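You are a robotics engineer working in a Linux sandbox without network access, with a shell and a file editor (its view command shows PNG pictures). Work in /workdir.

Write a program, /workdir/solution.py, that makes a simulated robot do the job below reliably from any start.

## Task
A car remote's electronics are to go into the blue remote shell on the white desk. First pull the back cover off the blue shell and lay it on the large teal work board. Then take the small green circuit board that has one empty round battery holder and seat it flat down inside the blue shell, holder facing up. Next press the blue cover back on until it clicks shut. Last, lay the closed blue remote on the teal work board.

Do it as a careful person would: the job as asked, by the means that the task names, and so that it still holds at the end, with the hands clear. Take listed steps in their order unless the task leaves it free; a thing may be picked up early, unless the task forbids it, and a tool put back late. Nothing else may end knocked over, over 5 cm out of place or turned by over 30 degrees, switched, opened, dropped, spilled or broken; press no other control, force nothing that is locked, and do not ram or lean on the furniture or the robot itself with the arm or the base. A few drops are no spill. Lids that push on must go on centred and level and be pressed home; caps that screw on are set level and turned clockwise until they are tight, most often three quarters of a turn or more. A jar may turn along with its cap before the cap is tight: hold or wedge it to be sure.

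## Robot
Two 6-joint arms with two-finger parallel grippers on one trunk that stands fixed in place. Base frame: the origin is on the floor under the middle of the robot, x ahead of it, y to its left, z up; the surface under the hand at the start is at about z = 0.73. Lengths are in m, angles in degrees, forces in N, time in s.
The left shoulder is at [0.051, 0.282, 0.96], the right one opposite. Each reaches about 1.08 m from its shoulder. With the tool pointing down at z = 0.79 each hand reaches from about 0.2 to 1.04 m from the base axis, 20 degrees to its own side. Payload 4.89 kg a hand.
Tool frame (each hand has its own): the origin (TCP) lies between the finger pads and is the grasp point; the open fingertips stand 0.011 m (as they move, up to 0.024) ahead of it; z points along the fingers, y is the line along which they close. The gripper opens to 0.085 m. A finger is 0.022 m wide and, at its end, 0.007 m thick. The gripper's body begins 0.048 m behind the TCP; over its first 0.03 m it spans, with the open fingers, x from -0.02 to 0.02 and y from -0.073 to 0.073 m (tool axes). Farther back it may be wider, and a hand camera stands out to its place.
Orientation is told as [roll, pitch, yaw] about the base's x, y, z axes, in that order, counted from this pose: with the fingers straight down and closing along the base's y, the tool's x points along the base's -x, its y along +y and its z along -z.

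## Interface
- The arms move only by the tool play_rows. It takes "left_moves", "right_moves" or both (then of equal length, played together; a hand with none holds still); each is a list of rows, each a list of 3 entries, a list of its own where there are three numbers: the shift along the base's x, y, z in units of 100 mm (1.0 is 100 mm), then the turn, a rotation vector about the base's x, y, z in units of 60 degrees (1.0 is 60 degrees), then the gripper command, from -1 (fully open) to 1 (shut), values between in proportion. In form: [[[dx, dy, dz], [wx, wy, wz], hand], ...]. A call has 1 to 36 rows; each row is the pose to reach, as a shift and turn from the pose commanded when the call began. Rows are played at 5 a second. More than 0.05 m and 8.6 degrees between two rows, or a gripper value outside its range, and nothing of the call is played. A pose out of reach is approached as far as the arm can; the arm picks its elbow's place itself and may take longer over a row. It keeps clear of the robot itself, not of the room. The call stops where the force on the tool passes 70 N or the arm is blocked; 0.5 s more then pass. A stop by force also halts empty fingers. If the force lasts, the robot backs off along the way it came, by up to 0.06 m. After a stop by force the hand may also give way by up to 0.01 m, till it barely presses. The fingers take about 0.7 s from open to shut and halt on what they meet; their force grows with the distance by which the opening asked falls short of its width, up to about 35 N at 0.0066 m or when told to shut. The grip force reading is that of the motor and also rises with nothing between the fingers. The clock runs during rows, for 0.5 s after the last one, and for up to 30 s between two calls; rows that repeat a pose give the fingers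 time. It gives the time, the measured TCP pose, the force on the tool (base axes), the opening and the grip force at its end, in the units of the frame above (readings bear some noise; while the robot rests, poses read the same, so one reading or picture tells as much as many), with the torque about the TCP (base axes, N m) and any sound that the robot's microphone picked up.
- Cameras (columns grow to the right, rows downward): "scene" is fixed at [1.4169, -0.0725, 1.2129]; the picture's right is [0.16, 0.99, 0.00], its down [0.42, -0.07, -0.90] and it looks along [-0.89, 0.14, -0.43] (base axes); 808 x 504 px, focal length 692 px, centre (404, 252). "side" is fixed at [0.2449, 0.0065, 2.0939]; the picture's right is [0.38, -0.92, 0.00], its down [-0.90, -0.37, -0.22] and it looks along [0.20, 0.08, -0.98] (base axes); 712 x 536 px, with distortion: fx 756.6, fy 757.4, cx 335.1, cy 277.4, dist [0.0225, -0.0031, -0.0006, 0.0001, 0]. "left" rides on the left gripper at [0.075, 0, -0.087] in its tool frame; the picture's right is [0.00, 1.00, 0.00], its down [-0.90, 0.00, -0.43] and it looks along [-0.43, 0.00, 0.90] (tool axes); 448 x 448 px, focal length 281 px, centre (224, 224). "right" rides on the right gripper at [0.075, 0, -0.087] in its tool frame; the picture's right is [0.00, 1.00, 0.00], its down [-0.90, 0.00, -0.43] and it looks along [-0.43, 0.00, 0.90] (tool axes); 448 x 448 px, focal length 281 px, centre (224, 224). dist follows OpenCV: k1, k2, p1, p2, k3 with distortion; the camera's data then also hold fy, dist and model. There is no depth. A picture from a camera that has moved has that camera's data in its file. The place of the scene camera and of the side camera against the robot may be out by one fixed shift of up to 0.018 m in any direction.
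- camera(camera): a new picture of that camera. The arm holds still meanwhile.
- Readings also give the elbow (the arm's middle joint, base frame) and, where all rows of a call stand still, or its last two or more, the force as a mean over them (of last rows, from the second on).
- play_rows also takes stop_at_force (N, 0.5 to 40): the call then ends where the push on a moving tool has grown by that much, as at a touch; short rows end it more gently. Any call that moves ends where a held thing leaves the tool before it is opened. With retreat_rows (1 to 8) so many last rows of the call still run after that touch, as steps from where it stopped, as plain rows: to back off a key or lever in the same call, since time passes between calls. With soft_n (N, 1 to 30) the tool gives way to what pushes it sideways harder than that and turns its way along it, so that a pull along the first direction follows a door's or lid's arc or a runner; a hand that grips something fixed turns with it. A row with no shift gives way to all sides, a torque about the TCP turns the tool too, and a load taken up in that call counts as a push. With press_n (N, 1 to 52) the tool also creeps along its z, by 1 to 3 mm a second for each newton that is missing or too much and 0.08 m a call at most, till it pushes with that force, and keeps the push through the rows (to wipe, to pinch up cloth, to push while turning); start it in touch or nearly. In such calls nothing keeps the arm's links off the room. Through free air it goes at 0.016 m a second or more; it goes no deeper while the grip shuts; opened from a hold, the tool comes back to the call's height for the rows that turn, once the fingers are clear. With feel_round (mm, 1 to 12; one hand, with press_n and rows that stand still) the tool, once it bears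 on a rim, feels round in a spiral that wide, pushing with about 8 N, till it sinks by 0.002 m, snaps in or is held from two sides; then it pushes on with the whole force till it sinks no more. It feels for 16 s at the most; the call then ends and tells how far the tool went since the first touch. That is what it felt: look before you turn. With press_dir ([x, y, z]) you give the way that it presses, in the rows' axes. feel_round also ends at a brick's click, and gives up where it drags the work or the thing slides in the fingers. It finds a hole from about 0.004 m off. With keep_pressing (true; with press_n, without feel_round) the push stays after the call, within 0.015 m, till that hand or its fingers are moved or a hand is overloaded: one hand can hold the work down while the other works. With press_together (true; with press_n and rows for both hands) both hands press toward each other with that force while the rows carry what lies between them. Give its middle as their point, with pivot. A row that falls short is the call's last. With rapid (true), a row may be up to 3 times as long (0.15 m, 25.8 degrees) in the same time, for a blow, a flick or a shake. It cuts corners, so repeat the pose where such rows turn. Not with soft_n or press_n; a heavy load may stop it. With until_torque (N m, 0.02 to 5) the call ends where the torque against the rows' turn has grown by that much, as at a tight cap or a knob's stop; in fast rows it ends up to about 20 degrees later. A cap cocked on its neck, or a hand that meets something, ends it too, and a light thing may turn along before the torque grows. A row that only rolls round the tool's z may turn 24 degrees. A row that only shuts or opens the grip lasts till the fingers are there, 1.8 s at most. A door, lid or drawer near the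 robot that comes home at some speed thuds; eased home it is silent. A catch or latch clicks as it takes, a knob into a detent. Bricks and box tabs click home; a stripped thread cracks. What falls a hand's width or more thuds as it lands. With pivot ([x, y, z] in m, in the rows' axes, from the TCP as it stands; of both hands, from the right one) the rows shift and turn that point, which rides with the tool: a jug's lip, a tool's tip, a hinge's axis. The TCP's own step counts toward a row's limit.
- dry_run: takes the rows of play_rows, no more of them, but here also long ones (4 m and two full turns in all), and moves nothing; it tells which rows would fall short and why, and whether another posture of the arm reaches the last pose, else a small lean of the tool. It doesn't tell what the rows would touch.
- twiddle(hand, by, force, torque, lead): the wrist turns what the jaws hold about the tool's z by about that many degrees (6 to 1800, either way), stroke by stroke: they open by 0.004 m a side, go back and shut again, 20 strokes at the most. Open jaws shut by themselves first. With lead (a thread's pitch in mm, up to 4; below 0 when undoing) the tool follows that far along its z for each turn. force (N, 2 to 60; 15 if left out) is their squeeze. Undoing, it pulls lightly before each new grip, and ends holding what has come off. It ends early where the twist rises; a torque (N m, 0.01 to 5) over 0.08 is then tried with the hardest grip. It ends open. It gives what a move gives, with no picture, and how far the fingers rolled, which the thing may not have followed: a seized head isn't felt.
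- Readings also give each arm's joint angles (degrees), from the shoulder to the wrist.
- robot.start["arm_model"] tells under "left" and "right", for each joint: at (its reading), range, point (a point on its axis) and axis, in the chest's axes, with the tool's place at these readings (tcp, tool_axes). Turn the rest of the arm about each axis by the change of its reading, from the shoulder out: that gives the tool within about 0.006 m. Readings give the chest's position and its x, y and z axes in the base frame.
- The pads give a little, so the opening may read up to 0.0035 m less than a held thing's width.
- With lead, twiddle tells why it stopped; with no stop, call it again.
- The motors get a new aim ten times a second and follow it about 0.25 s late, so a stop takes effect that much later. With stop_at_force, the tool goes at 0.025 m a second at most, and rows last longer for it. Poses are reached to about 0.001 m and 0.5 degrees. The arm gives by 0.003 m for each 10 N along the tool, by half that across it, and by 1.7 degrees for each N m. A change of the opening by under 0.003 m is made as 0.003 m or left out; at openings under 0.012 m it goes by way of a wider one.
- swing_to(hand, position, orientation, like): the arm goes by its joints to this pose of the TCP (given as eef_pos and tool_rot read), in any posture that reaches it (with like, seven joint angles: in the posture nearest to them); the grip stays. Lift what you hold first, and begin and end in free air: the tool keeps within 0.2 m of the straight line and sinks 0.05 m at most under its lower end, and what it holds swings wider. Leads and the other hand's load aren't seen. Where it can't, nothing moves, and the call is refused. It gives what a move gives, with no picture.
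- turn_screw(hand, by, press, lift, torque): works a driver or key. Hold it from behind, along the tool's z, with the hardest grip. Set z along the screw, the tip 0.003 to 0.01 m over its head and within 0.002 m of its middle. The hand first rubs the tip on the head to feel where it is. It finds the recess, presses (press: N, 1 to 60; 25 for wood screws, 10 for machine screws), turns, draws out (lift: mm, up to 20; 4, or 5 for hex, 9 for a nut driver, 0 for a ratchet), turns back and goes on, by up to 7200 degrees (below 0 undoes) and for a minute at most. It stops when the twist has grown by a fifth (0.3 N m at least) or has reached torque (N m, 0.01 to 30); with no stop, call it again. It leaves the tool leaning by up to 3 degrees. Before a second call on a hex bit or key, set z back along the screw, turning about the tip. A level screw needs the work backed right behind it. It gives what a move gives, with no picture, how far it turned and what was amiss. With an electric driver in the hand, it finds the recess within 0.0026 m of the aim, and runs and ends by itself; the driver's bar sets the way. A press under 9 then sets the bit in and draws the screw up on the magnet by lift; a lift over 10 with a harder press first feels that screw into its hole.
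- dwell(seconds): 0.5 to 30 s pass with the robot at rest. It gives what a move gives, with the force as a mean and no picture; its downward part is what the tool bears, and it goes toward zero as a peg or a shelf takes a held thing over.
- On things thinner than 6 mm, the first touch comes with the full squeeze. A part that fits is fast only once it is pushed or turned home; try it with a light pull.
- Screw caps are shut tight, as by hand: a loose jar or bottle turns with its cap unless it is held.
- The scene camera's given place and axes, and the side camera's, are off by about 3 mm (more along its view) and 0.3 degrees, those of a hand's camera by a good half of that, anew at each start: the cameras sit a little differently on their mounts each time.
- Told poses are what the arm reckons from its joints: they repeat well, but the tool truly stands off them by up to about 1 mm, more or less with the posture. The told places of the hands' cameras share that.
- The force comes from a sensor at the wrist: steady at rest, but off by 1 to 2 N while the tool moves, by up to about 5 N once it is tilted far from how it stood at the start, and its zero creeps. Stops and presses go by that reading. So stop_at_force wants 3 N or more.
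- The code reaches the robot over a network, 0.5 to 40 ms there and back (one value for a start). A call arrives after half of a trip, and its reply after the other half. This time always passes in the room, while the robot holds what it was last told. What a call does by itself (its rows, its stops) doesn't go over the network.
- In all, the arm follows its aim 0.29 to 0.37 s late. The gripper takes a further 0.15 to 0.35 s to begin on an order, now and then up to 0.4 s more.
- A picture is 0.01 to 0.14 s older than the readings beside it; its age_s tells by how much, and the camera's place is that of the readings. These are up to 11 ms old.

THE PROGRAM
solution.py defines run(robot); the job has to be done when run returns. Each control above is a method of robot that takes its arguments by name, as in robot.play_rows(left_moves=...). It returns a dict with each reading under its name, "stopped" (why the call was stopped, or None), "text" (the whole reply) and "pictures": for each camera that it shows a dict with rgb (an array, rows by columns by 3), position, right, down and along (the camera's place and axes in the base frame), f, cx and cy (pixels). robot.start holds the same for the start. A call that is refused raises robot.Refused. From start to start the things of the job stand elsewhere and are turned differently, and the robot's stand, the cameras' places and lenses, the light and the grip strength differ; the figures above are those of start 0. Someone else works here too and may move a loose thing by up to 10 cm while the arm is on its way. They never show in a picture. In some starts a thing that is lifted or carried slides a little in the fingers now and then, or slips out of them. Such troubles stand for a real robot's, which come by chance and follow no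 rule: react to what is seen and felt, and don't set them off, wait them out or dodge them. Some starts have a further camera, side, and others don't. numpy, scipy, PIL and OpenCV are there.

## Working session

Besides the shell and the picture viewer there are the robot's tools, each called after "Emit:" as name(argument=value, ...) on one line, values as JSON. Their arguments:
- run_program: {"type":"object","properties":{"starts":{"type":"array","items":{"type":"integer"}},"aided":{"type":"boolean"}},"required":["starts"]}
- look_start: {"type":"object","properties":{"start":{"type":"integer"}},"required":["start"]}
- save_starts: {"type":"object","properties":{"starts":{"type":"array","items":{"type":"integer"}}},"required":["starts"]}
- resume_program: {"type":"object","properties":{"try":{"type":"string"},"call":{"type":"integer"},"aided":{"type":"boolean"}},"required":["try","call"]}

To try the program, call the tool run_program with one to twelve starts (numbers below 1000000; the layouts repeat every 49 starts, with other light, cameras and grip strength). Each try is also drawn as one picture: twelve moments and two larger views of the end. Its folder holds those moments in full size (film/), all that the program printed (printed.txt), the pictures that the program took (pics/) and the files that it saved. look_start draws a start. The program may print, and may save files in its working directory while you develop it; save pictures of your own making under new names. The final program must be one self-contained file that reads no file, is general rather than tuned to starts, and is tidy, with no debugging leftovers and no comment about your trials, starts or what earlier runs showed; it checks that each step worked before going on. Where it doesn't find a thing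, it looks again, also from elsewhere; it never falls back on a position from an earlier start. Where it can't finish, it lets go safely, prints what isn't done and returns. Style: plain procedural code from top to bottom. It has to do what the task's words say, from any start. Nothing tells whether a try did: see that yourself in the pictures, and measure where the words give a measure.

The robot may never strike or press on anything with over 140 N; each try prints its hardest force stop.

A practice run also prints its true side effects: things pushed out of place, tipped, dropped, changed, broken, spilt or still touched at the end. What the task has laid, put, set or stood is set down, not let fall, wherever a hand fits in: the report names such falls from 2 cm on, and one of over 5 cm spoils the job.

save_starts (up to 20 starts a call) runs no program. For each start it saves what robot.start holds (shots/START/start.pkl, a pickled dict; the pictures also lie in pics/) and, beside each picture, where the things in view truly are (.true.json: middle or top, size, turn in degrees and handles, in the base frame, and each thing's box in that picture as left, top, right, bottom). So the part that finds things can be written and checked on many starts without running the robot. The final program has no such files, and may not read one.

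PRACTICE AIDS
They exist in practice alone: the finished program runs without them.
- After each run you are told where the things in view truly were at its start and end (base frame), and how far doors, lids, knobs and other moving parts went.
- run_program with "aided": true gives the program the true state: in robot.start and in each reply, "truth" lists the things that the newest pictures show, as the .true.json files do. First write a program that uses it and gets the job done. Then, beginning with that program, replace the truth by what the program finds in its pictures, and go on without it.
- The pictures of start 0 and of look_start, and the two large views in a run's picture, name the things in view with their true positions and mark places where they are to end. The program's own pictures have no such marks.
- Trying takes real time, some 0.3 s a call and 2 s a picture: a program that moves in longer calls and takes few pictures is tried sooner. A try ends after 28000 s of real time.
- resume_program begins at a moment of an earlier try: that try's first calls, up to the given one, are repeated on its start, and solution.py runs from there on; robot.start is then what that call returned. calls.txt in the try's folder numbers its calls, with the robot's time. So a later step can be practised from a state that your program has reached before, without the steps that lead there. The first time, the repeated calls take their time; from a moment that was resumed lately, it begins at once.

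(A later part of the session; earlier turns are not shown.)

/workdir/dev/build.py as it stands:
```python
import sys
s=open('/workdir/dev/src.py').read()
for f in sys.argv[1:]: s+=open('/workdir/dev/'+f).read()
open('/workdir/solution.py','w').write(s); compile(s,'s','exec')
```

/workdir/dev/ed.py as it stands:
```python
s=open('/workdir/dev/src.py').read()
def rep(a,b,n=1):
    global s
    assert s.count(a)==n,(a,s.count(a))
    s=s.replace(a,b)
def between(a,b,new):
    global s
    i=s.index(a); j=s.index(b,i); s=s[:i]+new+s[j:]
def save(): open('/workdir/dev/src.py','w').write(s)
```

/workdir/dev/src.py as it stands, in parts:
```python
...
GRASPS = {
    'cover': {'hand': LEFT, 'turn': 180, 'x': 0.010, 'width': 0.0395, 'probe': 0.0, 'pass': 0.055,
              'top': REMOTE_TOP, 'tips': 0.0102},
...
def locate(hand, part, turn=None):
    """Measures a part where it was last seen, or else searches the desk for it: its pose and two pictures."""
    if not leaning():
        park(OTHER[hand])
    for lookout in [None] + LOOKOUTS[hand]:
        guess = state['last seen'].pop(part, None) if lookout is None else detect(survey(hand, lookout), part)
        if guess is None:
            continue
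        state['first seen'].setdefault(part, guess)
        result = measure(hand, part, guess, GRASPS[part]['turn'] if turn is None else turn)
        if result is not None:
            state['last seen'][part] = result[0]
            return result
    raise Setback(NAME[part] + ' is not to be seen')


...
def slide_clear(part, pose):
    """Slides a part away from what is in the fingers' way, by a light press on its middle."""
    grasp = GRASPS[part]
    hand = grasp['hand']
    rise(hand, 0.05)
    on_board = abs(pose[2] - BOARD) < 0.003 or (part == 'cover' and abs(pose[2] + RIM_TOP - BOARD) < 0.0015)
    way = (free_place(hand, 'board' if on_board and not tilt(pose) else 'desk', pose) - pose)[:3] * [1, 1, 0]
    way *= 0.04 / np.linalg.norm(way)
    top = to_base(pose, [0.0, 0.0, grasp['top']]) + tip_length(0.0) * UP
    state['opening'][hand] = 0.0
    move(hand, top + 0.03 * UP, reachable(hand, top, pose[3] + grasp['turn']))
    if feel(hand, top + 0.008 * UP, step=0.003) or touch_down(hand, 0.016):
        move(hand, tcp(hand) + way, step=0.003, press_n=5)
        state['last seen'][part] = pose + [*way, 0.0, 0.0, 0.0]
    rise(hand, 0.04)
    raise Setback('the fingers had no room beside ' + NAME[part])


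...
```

```bash
cd /workdir; cut -c1-165 runs/026_start10/log.txt | grep -v -E "free board|around True"; echo; for s in 13 14; do echo == $s; grep -B2 -A3 -E "\*\* Set" runs/026_start$s/log.txt | cut -c1-165; done; for s in 9 10 11 13 14 15 16 18; do grep -hE "snap|pop" runs/026_start$s/log.txt | cut -c1-80| tr '\n' ' '; echo; done
```

```text
27 p11 grasp cover [ 580.9  -40.3  727.7 -179.9] err [ 0.9 -0.3 -2.6  0.1] tilt 0 shift [-1.6  1.9  0. ]
46 p12 ** Setback: stopped in row 5 (left hand): the held thing left the tool; the commanded pose is now the measured one
64 p20 grasp cover [574.2 -39.9 730.1 175.1] err [ 1.2  0.1 -0.2  0.1] tilt 0 shift [-1.6  1.9  2.5]
83 p21 picked cover [574.  -39.6 759.7 175.1] err [ 1.  -0.6  0.4  0.1] tilt 0 w 39.6
85 p22 held cover [582.3 -41.6 759.7 124.7] err [ 1.3 -0.6 -0.6 -0.3] tilt 0
102 p22 ['heard: pop'] {} F [3.4, 0.5, -13.6]
152 p25 board 1.00 cover [630.8 127.5 733.7 179.9] err [ 0.8 -0.5  0.4 -0.1] tilt 0
162 p27 not measured pcb
200 p41 grasp pcb [496.  -53.  730.1 -99.6] err [ 0.   1.   0.1 -0.6] tilt 0 shift [0.7 0.2 0. ]
212 p42 picked pcb [495.6 -53.4 759.3 -99.6] err [-0.4  1.6 -0.7 -0.6] tilt 0 w 24.7
222 p43 ** Setback: stopped in row 7 (right hand): the held thing left the tool; the commanded pose is now the measured one
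239 p47 around False 0.16 [0.3 0.3 5.4 0.4] z 735.1 [7.5 6.4] 10
244 p50 grasp pcb [547.9  -0.5 734.9 126. ] T[7.5 6.4] err [-1.1  0.5  5.9 -0. ] tilt 10 shift [ 0.7  0.2 -0.5]
255 p51 picked pcb [548.7   3.2 757.1 126. ] err [-1.3  1.2  0.1  1. ] tilt 0 w 24.7
258 p52 ** Setback: stopped in row 3 (right hand): the held thing left the tool; the commanded pose is now the measured one
297 p62 grasp pcb [ 551.9   -0.1  730.1 -164.9] err [-1.1  0.9  0.1  0.1] tilt 0 shift [ 0.7  0.2 -0.5]
311 p63 free desk [ 472.7   38.6  730.  -180. ]
328 p63 ** Setback: the fingers had no room beside the circuit board
355 p72 grasp pcb [ 516.1   17.1  729.4 -165. ] err [-0.9  1.1 -0.6 -0. ] tilt 0 shift [ 0.7  0.2 -0.5]
366 p73 picked pcb [ 516.1   16.9  759.3 -165. ] err [-0.9 -0.1  0.3 -0. ] tilt 1 w 24.7
369 p75 sight shell [572.6 -39.  729.4 175.4] err [-0.4  1.  -0.6 -0.6] tilt 0
373 p76 held pcb [573.1 -38.2 741.3 175.9] err [-0.9  0.8  0.3 -0.1] tilt 0
374 p77 held pcb [572.6 -39.1 740.  175.5] err [-0.4  0.9  0.  -0.5] tilt 1
380 p77 placed z 761.6 cover [ 630.   128.   733.3 -180. ] 0 pcb [573. -40. 736. 175.] 0 shell [573. -40. 730. 175.] 0
397 p83 grasp cover [630.6 127.5 733.6 179.9] err [ 0.6 -0.5  0.3 -0.1] tilt 0 shift [-1.6  1.9  2.5]
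415 p84 picked cover [ 630.8  126.9  751.6 -179.6] err [ 0.8 -1.1  0.3  0.4] tilt 1 w 39.6
419 p86 sight shell [573.8 -40.4 729.9 175.5] err [ 0.8 -0.4 -0.1  0.5] tilt 0
421 p86 ** Setback: stopped in row 5 (left hand): the held thing left the tool; the commanded pose is now the measured one
440 p94 grasp cover [592.7 -57.6 727.9 179.5] T[ -3.1 -17.7] err [-0.3  3.4 -7.4 -0.5] tilt 18 shift [-1.6  1.9  2.5]
457 p95 free desk [ 592.4 -138.1  730.  -180. ]
470 p95 ** Setback: the fingers had no room beside the cover
486 p103 grasp cover [ 593.7  -61.1  727.  -178.7] T[ -1.8 -16.8] err [-0.3  2.9 -6.3  0.3] tilt 17 shift [-1.6  1.9  2.5]
504 p104 free desk [ 588.1 -143.5  730.  -180. ]
516 p104 ** Setback: the fingers had no room beside the cover
533 p112 grasp cover [ 593.7  -65.9  726.5 -176.9] T[  0.3 -16.3] err [ 0.7  3.1 -4.8  0.1] tilt 15 shift [-1.6  1.9  2.5]
551 p113 free desk [ 582.3 -148.3  730.  -180. ]
563 p113 ** Setback: the fingers had no room beside the cover
580 p121 grasp cover [ 593.   -70.2  726.3 -176.2] T[ -0.9 -13.6] err [ 0.   2.8 -4.  -0.2] tilt 14 shift [-1.6  1.9  2.5]
599 p122 picked cover [ 594.   -78.   751.2 -176.4] err [ 1.  -0.  -0.1 -0.4] tilt 1 w 39.6
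602 p122 ** Setback: stopped in row 13 (left hand): the held thing left the tool; the commanded pose is now the measured one
621 p130 grasp cover [643.9  86.1 733.3 172. ] err [0.9 0.1 0.  0. ] tilt 0 shift [-1.6  1.9  2.5]
639 p131 picked cover [643.5  86.  751.3 172. ] err [ 0.5 -1.   0.   0. ] tilt 1 w 39.6
653 p134 board 1.00 cover [667.  178.1 733.6 179.2] err [1.  0.1 0.3 0.2] tilt 0
658 p137 grasp cover [667.1 178.  733.2 179.2] err [ 1.1  0.  -0.1  0.2] tilt 0 shift [-1.6  1.9  2.5]
676 p138 picked cover [667.  178.1 750.7 179.1] err [ 1.  -0.9  0.4  0.1] tilt 0 w 39.6
680 p140 sight shell [573.1 -37.9 729.8 176.1] err [ 1.1  0.1 -0.2  0.1] tilt 0
684 p141 held cover [572.8 -37.1 735.9 175.8] err [ 0.8 -0.1 -0.4 -0.2] tilt 0
685 p142 held cover [572.6 -38.  735.9 175.7] err [ 0.6  0.  -0.4 -0.3] tilt 0
686 p143 held cover [573.1 -38.3 735.9 176.3] err [ 0.1 -0.3 -0.4  0.3] tilt 1
692 p143 placed z 763.9 cover [572.  -38.  731.3 176. ] 0 pcb [572. -39. 736. 176.] 0 shell [572. -38. 730. 176.] 0
706 p146 ['heard: click, click'] {'press_n': 12} F [-2.1, 1.4, 9.1]
710 p146 ['heard: snap'] {'press_n': 20} F [-3.2, 2.0, 15.7]
726 p153 grasp cover [573.6 -38.8 730.  176.1] err [ 0.6 -0.8 -0.3  0.1] tilt 0 shift [-1.6  1.9  2.5]
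744 p154 picked cover [573.6 -39.  759.8 176.1] err [ 0.6  0.  -0.5  0.1] tilt 0 w 39.6
760 p157 board 0.92 cover [631.6 128.1 742.7 179.9] err [ 0.6  0.1  0.4 -0.1] tilt 0
763 p157 ** The closed remote lies on the work board.

== 13
126 p16 board 1.00 cover [436.6 246.1 733.1 179.9] err [-0.4  0.1 -0.2 -0.1] tilt 0
158 p29 grasp pcb [668.3 -16.5 726.9 -77.2] err [-0.7  0.5 -3.1 -0.2] tilt 0 shift [ 0.8 -1.3  0. ]
169 p29 ** Setback: the fingers have no proper hold of the circuit board
199 p42 grasp pcb [766.5 -26.3 728.1 -74.2] err [-0.5  0.7 -1.9 -0.2] tilt 0 shift [ 0.8 -1.4  2. ]
211 p43 picked pcb [766.2 -26.6 759.  -73.7] err [ 0.2  0.4 -1.   0.3] tilt 0 w 24.8
221 p45 sight shell [581.  -38.7 730.5 179.8] err [-1.   1.3  0.5 -0.2] tilt 0
== 14
12 p5 free board [ 585.5   98.6  742.  -180. ]
27 p11 grasp cover [580.4 -90.1 730.4 179.7] err [ 0.4 -0.1  0.1 -0.3] tilt 0 shift [ 1.4 -2.2  0. ]
47 p12 ** Setback: stopped in row 5 (left hand): the held thing left the tool; the commanded pose is now the measured one
61 p17 free board [ 587.6   96.5  742.  -180. ]
67 p20 grasp cover [577.1 -90.4 729.8 174.6] err [ 0.1 -0.4 -0.5 -0.4] tilt 0 shift [ 1.4 -2.2 -0.3]
86 p21 ** Setback: stopped in row 6 (left hand): the held thing left the tool; the commanded pose is now the measured one
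100 p26 free board [ 591.1   95.2  742.  -180. ]
106 p29 grasp cover [574.8 -89.9 729.7 169.8] err [ 0.8 -0.9 -0.6 -0.2] tilt 0 shift [ 1.4 -2.2 -0.3]
126 p30 picked cover [575.  -90.3 759.4 169.8] err [ 1.  -0.3 -0.9 -0.2] tilt 1 w 39.6
128 p31 held cover [579.2 -88.2 760.6 124.9] err [ 1.2 -1.2 -0.7 -0.1] tilt 0
146 p31 ['heard: pop'] {} F [2.9, -1.3, -15.1]
180 p31 ** Setback: stopped in row 6 (left hand): the held thing left the tool; the commanded pose is now the measured one
189 p34 board 1.00 cover [590.7  95.  733.3 179.9] err [ 0.7 -0.  -0.  -0.1] tilt 0
232 p51 grasp pcb [ 793.3 -241.1  729.6 -108.6] err [-0.7  0.9 -0.4 -0.6] tilt 0 shift [ 0.1 -0.2  0. ]
243 p52 picked pcb [ 792.5 -241.8  759.  -109.1] err [-0.5  1.2 -1.  -0.1] tilt 0 w 24.9
251 p52 ** Setback: stopped in row 14 (right hand): the held thing left the tool; the commanded pose is now the measured one
286 p62 grasp pcb [ 532.5 -121.5  729.2  142. ] err [-1.5  0.5 -0.8 -0. ] tilt 0 shift [ 0.1 -0.2 -0. ]
298 p63 picked pcb [ 532.3 -121.1  759.2  142.3] err [-1.7  0.9 -0.8 -0.7] tilt 0 w 24.9
301 p65 sight shell [580.3 -87.2 729.4 146.3] err [-0.7  0.8 -0.6  0.3] tilt 0
71 p13 ['heard: pop'] {} F [3.1, 0.8, -18.8] 255 p48 ['heard: snap'] {'press_n': 28} F [-3.5, 2.9, 22.6] 
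102 p22 ['heard: pop'] {} F [3.4, 0.5, -13.6] 710 p146 ['heard: snap'] {'press_n': 20} F [-3.2, 2.0, 15.7] 
66 p13 ['heard: pop'] {} F [-1.6, -1.9, -10.3] 258 p51 ['heard: snap'] {'press_n': 16} F [-2.5, 1.7, 11.1] 
72 p13 ['heard: pop'] {} F [3.5, -0.2, -17.5] 311 p63 ['heard: snap'] {'press_n': 28} F [-5.1, 4.2, 22.8] 
146 p31 ['heard: pop'] {} F [2.9, -1.3, -15.1] 384 p80 ['heard: snap'] {'press_n': 28} F [-5.3, 4.1, 23.6] 
66 p13 ['heard: pop'] {} F [3.0, 0.0, -13.6] 246 p48 ['heard: snap'] {'press_n': 20} F [-2.9, 1.6, 15.0] 
66 p13 ['heard: pop'] {} F [3.1, 0.7, -14.1] 248 p51 ['heard: snap'] {'press_n': 16} F [-2.3, -0.8, 11.0] 
68 p13 ['heard: pop'] {} F [2.4, -1.3, -15.3] 252 p50 ['heard: snap'] {'press_n': 20} F [-0.5, 1.6, 15.0] 
```

```bash
cd /workdir/dev; cat > e1.py <<'E'
from ed import *
rep("'width': 0.0395, 'probe': 0.0, 'pass': 0.055,","'width': 0.0395, 'probe': 0.0, 'pass': 0.048,")
rep("step=0.003, press_n=5)","step=0.002, press_n=7)")
rep("its pose and two pictures.","its pose and the pictures.")
save()
E
python3 e1.py; python3 build.py; python3 -m pyflakes ../solution.py 2>&1 | head; awk 'length>120{print FILENAME": "FNR}' ../solution.py; cp src.py src_v2.py
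```

```text
python3.13: No module named pyflakes
```

Emit:
run_program(starts=[68,69,71,72,73,74,75,76,77,78])

```text
start 68: the program ran to its end; ended at 313 s after 208 calls; force stops 0; side effects: none; picture: runs/027_start68/film.png
truly, at the start (base frame, m): new remote shell middle [0.587, -0.04, 0.735], turned -180.0 degrees; work board middle [0.593, 0.217, 0.736], turned 8.0 degrees; grey remote's circuit board middle [0.551, -0.116, 0.732], turned -50.0 degrees; blue remote's front shell top [0.58, -0.04, 0.736], turned -180.0 degrees; signal tester button middle [0.686, -0.225, 0.755], slid to -0.0 (shut 0.0, open 0.002); coin cell middle [0.542, -0.265, 0.736], turned -90.0 degrees; signal tester middle [0.68, -0.225, 0.741], turned -90.0 degrees; coin cell middle [0.539, -0.295, 0.736], turned -90.0 degrees; cell tester button middle [0.671, -0.315, 0.755], slid to -0.0 (shut 0.0, open 0.002); cell tray middle [0.54, -0.295, 0.733], turned 90.0 degrees; cell tester middle [0.665, -0.315, 0.742], turned -90.0 degrees; coin cell middle [0.542, -0.325, 0.736], turned -90.0 degrees; plastic job tag middle [0.682, -0.13, 0.731], turned -94.0 degrees; remote back cover middle [0.58, -0.04, 0.742], turned -180.0 degrees; small plastic bag middle [0.563, 0.265, 0.744]; plastic job tag middle [0.729, -0.118, 0.731], turned -87.0 degrees
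truly, at the end (base frame, m): new remote shell middle [0.569, 0.115, 0.747], turned 180.0 degrees; work board middle [0.593, 0.217, 0.736], turned 8.0 degrees; grey remote's circuit board middle [0.563, 0.115, 0.75], turned 179.0 degrees; blue remote's front shell top [0.562, 0.116, 0.748], turned 180.0 degrees; small plastic bag middle [0.563, 0.265, 0.744]; small plastic bag middle [0.558, 0.348, 0.744]; spares box latch middle [0.557, -0.535, 0.757], turned to -0.0 degrees (shut 0.0, open 80.0); remote shell middle [0.607, -0.419, 0.741], turned 176.0 degrees; coin cell middle [0.542, -0.325, 0.736], turned -90.0 degrees; remote shell middle [0.607, -0.477, 0.741], turned 1.0 degrees; open plastic bag middle [0.55, 0.455, 0.777]; coin cell middle [0.539, -0.295, 0.736], turned -90.0 degrees; cell tray middle [0.54, -0.295, 0.733], turned 90.0 degrees; remote back cover middle [0.562, 0.116, 0.754], turned -180.0 degrees; spares box lid middle [0.65, -0.535, 0.766], turned to -0.0 degrees (shut 0.0, open 175.0); remote shell middle [0.607, -0.535, 0.741], turned -3.0 degrees
truly, parts that move: signal tester button slides from 0 (shut) to 2 (open) mm: -0 at the start, -0 to -0 on the way, -0 at the end; cell tester button slides from 0 (shut) to 2 (open) mm: -0 at the start, -0 to -0 on the way, -0 at the end; spares box latch turns from 0 (shut) to 80 (open) degrees: -0 at the start, -0 to -0 on the way, -0 at the end; spares box lid turns from 0 (shut) to 175 (open) degrees: -0 at the start, -0 to -0 on the way, -0 at the end; grey remote cell clip slides from 0 (shut) to 3 (open) mm: -0 at the start, -0 to -0 on the way, -0 at the end
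The closed remote lies on the work board.

start 69: the program ran to its end; ended at 342 s after 234 calls; force stops 0; side effects: none; picture: runs/027_start69/film.png
truly, at the start (base frame, m): new remote shell middle [0.537, -0.09, 0.735], turned -180.0 degrees; work board middle [0.527, 0.22, 0.736], turned -79.0 degrees; grey remote's circuit board middle [0.549, -0.19, 0.732], turned 85.0 degrees; blue remote's front shell top [0.53, -0.09, 0.736], turned -180.0 degrees; bag of spare parts middle [0.701, 0.376, 0.765]; cell tester button middle [0.621, -0.365, 0.755], slid to -0.0 (shut 0.0, open 0.002); small plastic bag middle [0.512, 0.214, 0.744]; tape roll middle [0.892, 0.342, 0.75], turned 90.0 degrees; used cell pot middle [0.722, -0.39, 0.753], turned -90.0 degrees; cell tester middle [0.615, -0.365, 0.742], turned -90.0 degrees; small plastic bag middle [0.507, 0.297, 0.744]; signal tester button middle [0.636, -0.275, 0.755], slid to -0.0 (shut 0.0, open 0.002); remote shell middle [0.643, -0.469, 0.741], turned 3.0 degrees; thin coin cell middle [0.722, -0.378, 0.735], turned -90.0 degrees; thin coin cell middle [0.722, -0.402, 0.735], turned -90.0 degrees; signal tester middle [0.63, -0.275, 0.741], turned -90.0 degrees
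truly, at the end (base frame, m): new remote shell middle [0.577, 0.075, 0.747], turned 180.0 degrees; work board middle [0.527, 0.22, 0.736], turned -79.0 degrees; grey remote's circuit board middle [0.57, 0.074, 0.75], turned 180.0 degrees; blue remote's front shell top [0.57, 0.075, 0.748], turned 180.0 degrees; open plastic bag middle [0.5, 0.401, 0.789]; small plastic bag middle [0.507, 0.297, 0.744]; small plastic bag middle [0.512, 0.214, 0.744]; coin cell middle [0.492, -0.375, 0.736], turned -90.0 degrees; remote shell middle [0.557, -0.469, 0.741], turned 176.0 degrees; coin cell middle [0.489, -0.345, 0.736], turned -90.0 degrees; cell tray middle [0.49, -0.345, 0.733], turned 90.0 degrees; cell tester button middle [0.621, -0.365, 0.755], slid to -0.0 (shut 0.0, open 0.002); coin cell middle [0.492, -0.315, 0.736], turned -90.0 degrees; remote shell middle [0.557, -0.527, 0.741], turned 1.0 degrees; cell tester middle [0.615, -0.365, 0.742], turned -90.0 degrees; spares box latch middle [0.508, -0.585, 0.757], turned to -0.0 degrees (shut 0.0, open 80.0)
truly, parts that move: cell tester button slides from 0 (shut) to 2 (open) mm: -0 at the start, -0 to -0 on the way, -0 at the end; signal tester button slides from 0 (shut) to 2 (open) mm: -0 at the start, -0 to -0 on the way, -0 at the end; spares box latch turns from 0 (shut) to 80 (open) degrees: -0 at the start, -0 to -0 on the way, -0 at the end; spares box lid turns from 0 (shut) to 175 (open) degrees: -0 at the start, -0 to -0 on the way, -0 at the end; grey remote cell clip slides from 0 (shut) to 3 (open) mm: -0 at the start, -0 to -0 on the way, -0 at the end
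Setback: stopped in row 4 (left hand): the held thing left the tool; the commanded pose is now the measured one
The closed remote lies on the work board.

start 71: the program ran to its end; ended at 658 s after 440 calls; force stops 0; side effects: none; picture: runs/027_start71/film.png
truly, at the start (base frame, m): new remote shell middle [0.537, -0.09, 0.735], turned -180.0 degrees; work board middle [0.481, 0.223, 0.736], turned 5.0 degrees; grey remote's circuit board middle [0.638, -0.05, 0.732], turned 103.0 degrees; blue remote's front shell top [0.53, -0.09, 0.736], turned -180.0 degrees; signal tester button middle [0.636, -0.275, 0.755], slid to -0.0 (shut 0.0, open 0.002); signal tester middle [0.63, -0.275, 0.741], turned -90.0 degrees; plastic job tag middle [0.632, -0.18, 0.731], turned -94.0 degrees; plastic job tag middle [0.679, -0.168, 0.731], turned -87.0 degrees; cell tester button middle [0.621, -0.365, 0.755], slid to -0.0 (shut 0.0, open 0.002); bag of spare parts middle [0.702, 0.377, 0.767]; cell tester middle [0.615, -0.365, 0.742], turned -90.0 degrees; remote back cover middle [0.53, -0.09, 0.742], turned -180.0 degrees; used cell pot middle [0.722, -0.39, 0.753], turned -90.0 degrees; coin cell middle [0.492, -0.315, 0.736], turned -90.0 degrees; thin coin cell middle [0.722, -0.402, 0.735], turned -90.0 degrees; coin cell middle [0.489, -0.345, 0.736], turned -90.0 degrees
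truly, at the end (base frame, m): new remote shell middle [0.568, -0.045, 0.735], turned -180.0 degrees; work board middle [0.481, 0.223, 0.736], turned 5.0 degrees; grey remote's circuit board middle [0.559, -0.045, 0.739], turned -179.0 degrees; blue remote's front shell top [0.562, -0.045, 0.736], turned -180.0 degrees; small plastic bag middle [0.508, 0.298, 0.744]; open plastic bag middle [0.5, 0.417, 0.786]; small plastic bag middle [0.513, 0.215, 0.744]; coin cell middle [0.492, -0.375, 0.736], turned -90.0 degrees; remote shell middle [0.557, -0.469, 0.741], turned 176.0 degrees; coin cell middle [0.489, -0.345, 0.736], turned -90.0 degrees; cell tray middle [0.49, -0.345, 0.733], turned 90.0 degrees; cell tester button middle [0.621, -0.365, 0.755], slid to -0.0 (shut 0.0, open 0.002); coin cell middle [0.492, -0.315, 0.736], turned -90.0 degrees; remote shell middle [0.557, -0.527, 0.741], turned 1.0 degrees; cell tester middle [0.615, -0.365, 0.742], turned -90.0 degrees; spares box latch middle [0.507, -0.585, 0.757], turned to -0.0 degrees (shut 0.0, open 80.0)
truly, parts that move: signal tester button slides from 0 (shut) to 2 (open) mm: -0 at the start, -0 to -0 on the way, -0 at the end; cell tester button slides from 0 (shut) to 2 (open) mm: -0 at the start, -0 to -0 on the way, -0 at the end; spares box latch turns from 0 (shut) to 80 (open) degrees: -0 at the start, -0 to -0 on the way, -0 at the end; spares box lid turns from 0 (shut) to 175 (open) degrees: -0 at the start, -0 to -0 on the way, -0 at the end; grey remote cell clip slides from 0 (shut) to 3 (open) mm: -0 at the start, -0 to -0 on the way, -0 at the end
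Setback: stopped in row 11 (left hand): the held thing left the tool; the commanded pose is now the measured one
Setback: the cover does not lie square on the shell
Setback: the shell is not as it was left
Setback: the shell is not as it was left
Setback: the shell is not as it was left
Setback: the shell is not as it was left
Setback: the shell is not as it was left
Not done: lay the cover on the work board; seat the circuit board; press the cover on; lay the remote on the work board

start 72: the program ran to its end; ended at 310 s after 206 calls; force stops 0; side effects: none; picture: runs/027_start72/film.png
truly, at the start (base frame, m): new remote shell middle [0.537, -0.04, 0.735], turned -180.0 degrees; work board middle [0.512, 0.299, 0.736], turned 34.0 degrees; grey remote's circuit board middle [0.505, -0.182, 0.732], turned 124.0 degrees; blue remote's front shell top [0.53, -0.04, 0.736], turned -180.0 degrees; cell tester button middle [0.621, -0.315, 0.755], slid to -0.0 (shut 0.0, open 0.002); signal tester button middle [0.636, -0.225, 0.755], slid to -0.0 (shut 0.0, open 0.002); coin cell middle [0.492, -0.265, 0.736], turned -90.0 degrees; coin cell middle [0.489, -0.295, 0.736], turned -90.0 degrees; cell tray middle [0.49, -0.295, 0.733], turned 90.0 degrees; coin cell middle [0.492, -0.325, 0.736], turned -90.0 degrees; cell tester middle [0.615, -0.315, 0.742], turned -90.0 degrees; signal tester middle [0.63, -0.225, 0.741], turned -90.0 degrees; remote shell middle [0.557, -0.419, 0.741], turned 176.0 degrees; plastic job tag middle [0.632, -0.13, 0.731], turned -94.0 degrees; remote shell middle [0.643, -0.419, 0.741], turned 3.0 degrees; used cell pot middle [0.722, -0.34, 0.753], turned -90.0 degrees
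truly, at the end (base frame, m): new remote shell middle [0.451, 0.139, 0.747], turned -180.0 degrees; work board middle [0.512, 0.299, 0.736], turned 34.0 degrees; grey remote's circuit board middle [0.445, 0.139, 0.75], turned -180.0 degrees; blue remote's front shell top [0.444, 0.139, 0.748], turned -180.0 degrees; small plastic bag middle [0.513, 0.265, 0.744]; remote shell middle [0.557, -0.419, 0.741], turned 176.0 degrees; small plastic bag middle [0.508, 0.348, 0.744]; spares box latch middle [0.507, -0.535, 0.757], turned to -0.0 degrees (shut 0.0, open 80.0); remote shell middle [0.557, -0.477, 0.741], turned 1.0 degrees; open plastic bag middle [0.5, 0.455, 0.789]; spares box lid middle [0.6, -0.535, 0.766], turned to -0.0 degrees (shut 0.0, open 175.0); coin cell middle [0.492, -0.325, 0.736], turned -90.0 degrees; remote shell middle [0.557, -0.535, 0.741], turned -3.0 degrees; coin cell middle [0.489, -0.295, 0.736], turned -90.0 degrees; cell tester button middle [0.621, -0.315, 0.755], slid to -0.0 (shut 0.0, open 0.002); remote back cover middle [0.444, 0.139, 0.754], turned -180.0 degrees
truly, parts that move: cell tester button slides from 0 (shut) to 2 (open) mm: -0 at the start, -0 to -0 on the way, -0 at the end; signal tester button slides from 0 (shut) to 2 (open) mm: -0 at the start, -0 to -0 on the way, -0 at the end; spares box latch turns from 0 (shut) to 80 (open) degrees: -0 at the start, -0 to -0 on the way, -0 at the end; spares box lid turns from 0 (shut) to 175 (open) degrees: -0 at the start, -0 to -0 on the way, -0 at the end; grey remote cell clip slides from 0 (shut) to 3 (open) mm: -0 at the start, -0 to -0 on the way, -0 at the end
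The closed remote lies on the work board.

start 73: the program ran to its end; ended at 318 s after 214 calls; force stops 0; side effects: none; picture: runs/027_start73/film.png
truly, at the start (base frame, m): new remote shell middle [0.637, -0.09, 0.735], turned -180.0 degrees; work board middle [0.597, 0.227, 0.736], turned -73.0 degrees; grey remote's circuit board middle [0.604, -0.229, 0.732], turned -178.0 degrees; blue remote's front shell top [0.63, -0.09, 0.736], turned -180.0 degrees; coin cell middle [0.592, -0.315, 0.736], turned -90.0 degrees; coin cell middle [0.589, -0.345, 0.736], turned -90.0 degrees; small plastic bag middle [0.613, 0.215, 0.744]; cell tray middle [0.59, -0.345, 0.733], turned 90.0 degrees; coin cell middle [0.592, -0.375, 0.736], turned -90.0 degrees; small plastic bag middle [0.608, 0.298, 0.744]; signal tester button middle [0.736, -0.275, 0.755], slid to -0.0 (shut 0.0, open 0.002); cell tester button middle [0.721, -0.365, 0.755], slid to -0.0 (shut 0.0, open 0.002); open plastic bag middle [0.6, 0.405, 0.789]; signal tester middle [0.73, -0.275, 0.741], turned -90.0 degrees; cell tester middle [0.715, -0.365, 0.742], turned -90.0 degrees; remote back cover middle [0.63, -0.09, 0.742], turned -180.0 degrees
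truly, at the end (base frame, m): new remote shell middle [0.59, 0.067, 0.747], turned -180.0 degrees; work board middle [0.597, 0.227, 0.736], turned -73.0 degrees; grey remote's circuit board middle [0.584, 0.067, 0.75], turned 179.0 degrees; blue remote's front shell top [0.583, 0.067, 0.748], turned -180.0 degrees; open plastic bag middle [0.6, 0.405, 0.789]; small plastic bag middle [0.608, 0.298, 0.744]; small plastic bag middle [0.613, 0.215, 0.744]; coin cell middle [0.592, -0.375, 0.736], turned -90.0 degrees; coin cell middle [0.589, -0.345, 0.736], turned -90.0 degrees; cell tray middle [0.59, -0.345, 0.733], turned 90.0 degrees; coin cell middle [0.592, -0.315, 0.736], turned -90.0 degrees; remote shell middle [0.657, -0.469, 0.741], turned 176.0 degrees; spares box latch middle [0.607, -0.585, 0.757], turned to -0.0 degrees (shut 0.0, open 80.0); remote shell middle [0.657, -0.527, 0.741], turned 1.0 degrees; remote back cover middle [0.583, 0.067, 0.754], turned 180.0 degrees; cell tester button middle [0.721, -0.365, 0.755], slid to -0.0 (shut 0.0, open 0.002)
truly, parts that move: signal tester button slides from 0 (shut) to 2 (open) mm: -0 at the start, -0 to -0 on the way, -0 at the end; cell tester button slides from 0 (shut) to 2 (open) mm: -0 at the start, -0 to -0 on the way, -0 at the end; spares box latch turns from 0 (shut) to 80 (open) degrees: -0 at the start, -0 to -0 on the way, -0 at the end; grey remote cell clip slides from 0 (shut) to 3 (open) mm: -0 at the start, -0 to -0 on the way, -0 at the end
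Setback: stopped in row 6 (right hand): the held thing left the tool; the commanded pose is now the measured one
The closed remote lies on the work board.

start 74: the program ran to its end; ended at 541 s after 371 calls; force stops 0; side effects: none; picture: runs/027_start74/film.png
truly, at the start (base frame, m): new remote shell middle [0.587, -0.09, 0.735], turned -180.0 degrees; work board middle [0.51, 0.187, 0.736], turned 166.0 degrees; grey remote's circuit board middle [0.7, -0.087, 0.732], turned 27.0 degrees; blue remote's front shell top [0.58, -0.09, 0.736], turned -180.0 degrees; signal tester button middle [0.686, -0.275, 0.755], slid to -0.0 (shut 0.0, open 0.002); signal tester middle [0.68, -0.275, 0.741], turned -90.0 degrees; cell tester button middle [0.671, -0.365, 0.755], slid to -0.0 (shut 0.0, open 0.002); cell tester middle [0.665, -0.365, 0.742], turned -90.0 degrees; plastic job tag middle [0.682, -0.18, 0.731], turned -94.0 degrees; plastic job tag middle [0.729, -0.168, 0.731], turned -87.0 degrees; bag of spare parts middle [0.753, 0.385, 0.761]; small plastic bag middle [0.563, 0.215, 0.744]; used cell pot middle [0.772, -0.39, 0.753], turned -90.0 degrees; small plastic bag middle [0.558, 0.298, 0.744]; coin cell middle [0.542, -0.315, 0.736], turned -90.0 degrees; coin cell middle [0.539, -0.345, 0.736], turned -90.0 degrees
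truly, at the end (base frame, m): new remote shell middle [0.616, 0.066, 0.747], turned 180.0 degrees; work board middle [0.51, 0.187, 0.736], turned 166.0 degrees; grey remote's circuit board middle [0.61, 0.065, 0.75], turned 179.0 degrees; blue remote's front shell top [0.61, 0.066, 0.748], turned 180.0 degrees; small plastic bag middle [0.558, 0.298, 0.744]; open plastic bag middle [0.548, 0.41, 0.777]; small plastic bag middle [0.563, 0.215, 0.744]; coin cell middle [0.542, -0.375, 0.736], turned -90.0 degrees; coin cell middle [0.539, -0.345, 0.736], turned -90.0 degrees; cell tray middle [0.54, -0.345, 0.733], turned 90.0 degrees; remote shell middle [0.607, -0.469, 0.741], turned 176.0 degrees; coin cell middle [0.542, -0.315, 0.736], turned -90.0 degrees; remote shell middle [0.607, -0.527, 0.741], turned 1.0 degrees; spares box latch middle [0.557, -0.585, 0.757], turned to -0.0 degrees (shut 0.0, open 80.0); cell tester button middle [0.671, -0.365, 0.755], slid to -0.0 (shut 0.0, open 0.002); cell tester middle [0.665, -0.365, 0.742], turned -90.0 degrees
truly, parts that move: signal tester button slides from 0 (shut) to 2 (open) mm: -0 at the start, -0 to -0 on the way, -0 at the end; cell tester button slides from 0 (shut) to 2 (open) mm: -0 at the start, -0 to -0 on the way, -0 at the end; spares box latch turns from 0 (shut) to 80 (open) degrees: -0 at the start, -0 to -0 on the way, -0 at the end; spares box lid turns from 0 (shut) to 175 (open) degrees: -0 at the start, -0 to -0 on the way, -0 at the end; grey remote cell clip slides from 0 (shut) to 3 (open) mm: -0 at the start, -0 to -0 on the way, -0 at the end
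Setback: stopped in row 1 (left hand): the held thing left the tool; the commanded pose is now the measured one
Setback: stopped in row 6 (right hand): the held thing left the tool; the commanded pose is now the measured one
Setback: the fingers had no room beside the circuit board
Setback: stopped in row 5 (right hand): the held thing left the tool; the commanded pose is now the measured one
Setback: stopped in row 5 (right hand): the held thing left the tool; the commanded pose is now the measured one
The closed remote lies on the work board.

start 75: the program ran to its end; ended at 303 s after 208 calls; force stops 0; side effects: none; picture: runs/027_start75/film.png
truly, at the start (base frame, m): new remote shell middle [0.587, -0.09, 0.735], turned -180.0 degrees; work board middle [0.492, 0.241, 0.736], turned 74.0 degrees; grey remote's circuit board middle [0.593, -0.18, 0.732], turned -44.0 degrees; blue remote's front shell top [0.58, -0.09, 0.736], turned -180.0 degrees; cell tester button middle [0.671, -0.365, 0.755], slid to -0.0 (shut 0.0, open 0.002); cell tester middle [0.665, -0.365, 0.742], turned -90.0 degrees; signal tester button middle [0.686, -0.275, 0.755], slid to -0.0 (shut 0.0, open 0.002); signal tester middle [0.68, -0.275, 0.741], turned -90.0 degrees; remote shell middle [0.607, -0.469, 0.741], turned 176.0 degrees; coin cell middle [0.542, -0.375, 0.736], turned -90.0 degrees; coin cell middle [0.539, -0.345, 0.736], turned -90.0 degrees; remote shell middle [0.693, -0.469, 0.741], turned 3.0 degrees; used cell pot middle [0.772, -0.39, 0.753], turned -90.0 degrees; cell tray middle [0.54, -0.345, 0.733], turned 90.0 degrees; coin cell middle [0.542, -0.315, 0.736], turned -90.0 degrees; thin coin cell middle [0.772, -0.378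, 0.735], turned -90.0 degrees
truly, at the end (base frame, m): new remote shell middle [0.546, 0.073, 0.747], turned 180.0 degrees; work board middle [0.492, 0.241, 0.736], turned 74.0 degrees; grey remote's circuit board middle [0.539, 0.074, 0.75], turned 179.0 degrees; blue remote's front shell top [0.539, 0.073, 0.748], turned 180.0 degrees; open plastic bag middle [0.55, 0.405, 0.789]; small plastic bag middle [0.558, 0.298, 0.744]; small plastic bag middle [0.563, 0.215, 0.744]; coin cell middle [0.542, -0.375, 0.736], turned -90.0 degrees; coin cell middle [0.539, -0.345, 0.736], turned -90.0 degrees; cell tray middle [0.54, -0.345, 0.733], turned 90.0 degrees; remote shell middle [0.607, -0.469, 0.741], turned 176.0 degrees; coin cell middle [0.542, -0.315, 0.736], turned -90.0 degrees; remote shell middle [0.607, -0.527, 0.741], turned 1.0 degrees; spares box latch middle [0.557, -0.585, 0.757], turned to -0.0 degrees (shut 0.0, open 80.0); cell tester button middle [0.671, -0.365, 0.755], slid to -0.0 (shut 0.0, open 0.002); cell tester middle [0.665, -0.365, 0.742], turned -90.0 degrees
truly, parts that move: cell tester button slides from 0 (shut) to 2 (open) mm: -0 at the start, -0 to -0 on the way, -0 at the end; signal tester button slides from 0 (shut) to 2 (open) mm: -0 at the start, -0 to -0 on the way, -0 at the end; spares box latch turns from 0 (shut) to 80 (open) degrees: -0 at the start, -0 to -0 on the way, -0 at the end; spares box lid turns from 0 (shut) to 175 (open) degrees: -0 at the start, -0 to -0 on the way, -0 at the end; grey remote cell clip slides from 0 (shut) to 3 (open) mm: -0 at the start, -0 to -0 on the way, -0 at the end
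The closed remote lies on the work board.

start 76: the program ran to its end; ended at 321 s after 204 calls; force stops 0; side effects: none; picture: runs/027_start76/film.png
truly, at the start (base frame, m): new remote shell middle [0.637, -0.09, 0.735], turned -180.0 degrees; work board middle [0.616, 0.263, 0.736], turned -7.0 degrees; grey remote's circuit board middle [0.572, -0.16, 0.732], turned -166.0 degrees; blue remote's front shell top [0.63, -0.09, 0.736], turned -180.0 degrees; small plastic bag middle [0.613, 0.215, 0.744]; small plastic bag middle [0.608, 0.298, 0.744]; coin cell middle [0.592, -0.315, 0.736], turned -90.0 degrees; coin cell middle [0.589, -0.345, 0.736], turned -90.0 degrees; signal tester button middle [0.736, -0.275, 0.755], slid to -0.0 (shut 0.0, open 0.002); cell tray middle [0.59, -0.345, 0.733], turned 90.0 degrees; cell tester button middle [0.721, -0.365, 0.755], slid to -0.0 (shut 0.0, open 0.002); coin cell middle [0.592, -0.375, 0.736], turned -90.0 degrees; open plastic bag middle [0.6, 0.405, 0.789]; signal tester middle [0.73, -0.275, 0.741], turned -90.0 degrees; cell tester middle [0.715, -0.365, 0.742], turned -90.0 degrees; remote shell middle [0.657, -0.469, 0.741], turned 176.0 degrees
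truly, at the end (base frame, m): new remote shell middle [0.743, 0.152, 0.747], turned 179.0 degrees; work board middle [0.616, 0.263, 0.736], turned -7.0 degrees; grey remote's circuit board middle [0.736, 0.152, 0.75], turned 179.0 degrees; blue remote's front shell top [0.736, 0.152, 0.748], turned 179.0 degrees; open plastic bag middle [0.6, 0.405, 0.789]; small plastic bag middle [0.608, 0.298, 0.744]; small plastic bag middle [0.613, 0.215, 0.744]; coin cell middle [0.592, -0.375, 0.736], turned -90.0 degrees; coin cell middle [0.589, -0.345, 0.736], turned -90.0 degrees; cell tray middle [0.59, -0.345, 0.733], turned 90.0 degrees; coin cell middle [0.592, -0.315, 0.736], turned -90.0 degrees; remote shell middle [0.657, -0.469, 0.741], turned 176.0 degrees; spares box latch middle [0.607, -0.585, 0.757], turned to -0.0 degrees (shut 0.0, open 80.0); remote shell middle [0.657, -0.527, 0.741], turned 1.0 degrees; cell tester button middle [0.721, -0.365, 0.755], slid to -0.0 (shut 0.0, open 0.002); cell tester middle [0.715, -0.365, 0.742], turned -90.0 degrees
truly, parts that move: signal tester button slides from 0 (shut) to 2 (open) mm: -0 at the start, -0 to -0 on the way, -0 at the end; cell tester button slides from 0 (shut) to 2 (open) mm: -0 at the start, -0 to -0 on the way, -0 at the end; spares box latch turns from 0 (shut) to 80 (open) degrees: -0 at the start, -0 to -0 on the way, -0 at the end; grey remote cell clip slides from 0 (shut) to 3 (open) mm: -0 at the start, -0 to -0 on the way, -0 at the end
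The closed remote lies on the work board.

start 77: the program ran to its end; ended at 459 s after 306 calls; force stops 0; side effects: none; picture: runs/027_start77/film.png
truly, at the start (base frame, m): new remote shell middle [0.537, -0.09, 0.735], turned -180.0 degrees; work board middle [0.507, 0.264, 0.736], turned 75.0 degrees; grey remote's circuit board middle [0.533, -0.155, 0.732], turned 178.0 degrees; blue remote's front shell top [0.53, -0.09, 0.736], turned -180.0 degrees; signal tester button middle [0.636, -0.275, 0.755], slid to -0.0 (shut 0.0, open 0.002); bag of spare parts middle [0.703, 0.376, 0.769]; signal tester middle [0.63, -0.275, 0.741], turned -90.0 degrees; cell tester button middle [0.621, -0.365, 0.755], slid to -0.0 (shut 0.0, open 0.002); coin cell middle [0.492, -0.315, 0.736], turned -90.0 degrees; plastic job tag middle [0.632, -0.18, 0.731], turned -94.0 degrees; cell tester middle [0.615, -0.365, 0.742], turned -90.0 degrees; coin cell middle [0.489, -0.345, 0.736], turned -90.0 degrees; cell tray middle [0.49, -0.345, 0.733], turned 90.0 degrees; remote back cover middle [0.53, -0.09, 0.742], turned -180.0 degrees; open plastic bag middle [0.5, 0.405, 0.789]; plastic job tag middle [0.679, -0.168, 0.731], turned -87.0 degrees
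truly, at the end (base frame, m): new remote shell middle [0.563, 0.096, 0.747], turned 180.0 degrees; work board middle [0.507, 0.264, 0.736], turned 75.0 degrees; grey remote's circuit board middle [0.556, 0.096, 0.75], turned -180.0 degrees; blue remote's front shell top [0.556, 0.096, 0.748], turned 180.0 degrees; open plastic bag middle [0.5, 0.405, 0.789]; small plastic bag middle [0.508, 0.298, 0.744]; small plastic bag middle [0.513, 0.215, 0.744]; coin cell middle [0.492, -0.375, 0.736], turned -90.0 degrees; remote shell middle [0.557, -0.469, 0.741], turned 176.0 degrees; coin cell middle [0.489, -0.345, 0.736], turned -90.0 degrees; cell tray middle [0.49, -0.345, 0.733], turned 90.0 degrees; cell tester button middle [0.621, -0.365, 0.755], slid to -0.0 (shut 0.0, open 0.002); coin cell middle [0.492, -0.315, 0.736], turned -90.0 degrees; remote shell middle [0.557, -0.527, 0.741], turned 1.0 degrees; cell tester middle [0.615, -0.365, 0.742], turned -90.0 degrees; spares box latch middle [0.507, -0.585, 0.757], turned to -0.0 degrees (shut 0.0, open 80.0)
truly, parts that move: signal tester button slides from 0 (shut) to 2 (open) mm: -0 at the start, -0 to -0 on the way, -0 at the end; cell tester button slides from 0 (shut) to 2 (open) mm: -0 at the start, -0 to -0 on the way, -0 at the end; spares box lid turns from 0 (shut) to 175 (open) degrees: -0 at the start, -0 to -0 on the way, -0 at the end; grey remote cell clip slides from 0 (shut) to 3 (open) mm: -0 at the start, -0 to -0 on the way, -0 at the end; spares box latch turns from 0 (shut) to 80 (open) degrees: -0 at the start, -0 to -0 on the way, -0 at the end
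Setback: stopped in row 7 (right hand): the held thing left the tool; the commanded pose is now the measured one
Setback: stopped in row 5 (left hand): the held thing left the tool; the commanded pose is now the measured one
The closed remote lies on the work board.

start 78: the program ran to its end; ended at 301 s after 205 calls; force stops 0; side effects: none; picture: runs/027_start78/film.png
truly, at the start (base frame, m): new remote shell middle [0.587, -0.09, 0.735], turned -180.0 degrees; work board middle [0.629, 0.213, 0.736], turned 83.0 degrees; grey remote's circuit board middle [0.528, -0.237, 0.732], turned -42.0 degrees; blue remote's front shell top [0.58, -0.09, 0.736], turned -180.0 degrees; cell tester button middle [0.671, -0.365, 0.755], slid to -0.0 (shut 0.0, open 0.002); signal tester button middle [0.686, -0.275, 0.755], slid to -0.0 (shut 0.0, open 0.002); cell tester middle [0.665, -0.365, 0.742], turned -90.0 degrees; used cell pot middle [0.772, -0.39, 0.753], turned -90.0 degrees; signal tester middle [0.68, -0.275, 0.741], turned -90.0 degrees; thin coin cell middle [0.772, -0.378, 0.735], turned -90.0 degrees; thin coin cell middle [0.772, -0.402, 0.735], turned -90.0 degrees; remote shell middle [0.693, -0.469, 0.741], turned 3.0 degrees; remote shell middle [0.607, -0.469, 0.741], turned 176.0 degrees; coin cell middle [0.542, -0.375, 0.736], turned -90.0 degrees; coin cell middle [0.539, -0.345, 0.736], turned -90.0 degrees; coin cell middle [0.542, -0.315, 0.736], turned -90.0 degrees
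truly, at the end (base frame, m): new remote shell middle [0.598, 0.067, 0.747], turned -180.0 degrees; work board middle [0.629, 0.213, 0.736], turned 83.0 degrees; grey remote's circuit board middle [0.591, 0.067, 0.75], turned -180.0 degrees; blue remote's front shell top [0.591, 0.067, 0.748], turned -180.0 degrees; open plastic bag middle [0.55, 0.404, 0.789]; small plastic bag middle [0.558, 0.298, 0.744]; small plastic bag middle [0.563, 0.215, 0.744]; coin cell middle [0.542, -0.375, 0.736], turned -90.0 degrees; coin cell middle [0.539, -0.345, 0.736], turned -90.0 degrees; cell tray middle [0.54, -0.345, 0.733], turned 90.0 degrees; remote shell middle [0.607, -0.469, 0.741], turned 176.0 degrees; coin cell middle [0.542, -0.315, 0.736], turned -90.0 degrees; remote shell middle [0.607, -0.527, 0.741], turned 1.0 degrees; spares box latch middle [0.557, -0.585, 0.757], turned to -0.0 degrees (shut 0.0, open 80.0); cell tester button middle [0.671, -0.365, 0.755], slid to -0.0 (shut 0.0, open 0.002); cell tester middle [0.665, -0.365, 0.742], turned -90.0 degrees
truly, parts that move: cell tester button slides from 0 (shut) to 2 (open) mm: -0 at the start, -0 to -0 on the way, -0 at the end; signal tester button slides from 0 (shut) to 2 (open) mm: -0 at the start, -0 to -0 on the way, -0 at the end; spares box lid turns from 0 (shut) to 175 (open) degrees: -0 at the start, -0 to -0 on the way, -0 at the end; grey remote cell clip slides from 0 (shut) to 3 (open) mm: -0 at the start, -0 to -0 on the way, -0 at the end; spares box latch turns from 0 (shut) to 80 (open) degrees: -0 at the start, -0 to -0 on the way, -0 at the end
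The closed remote lies on the work board.
```

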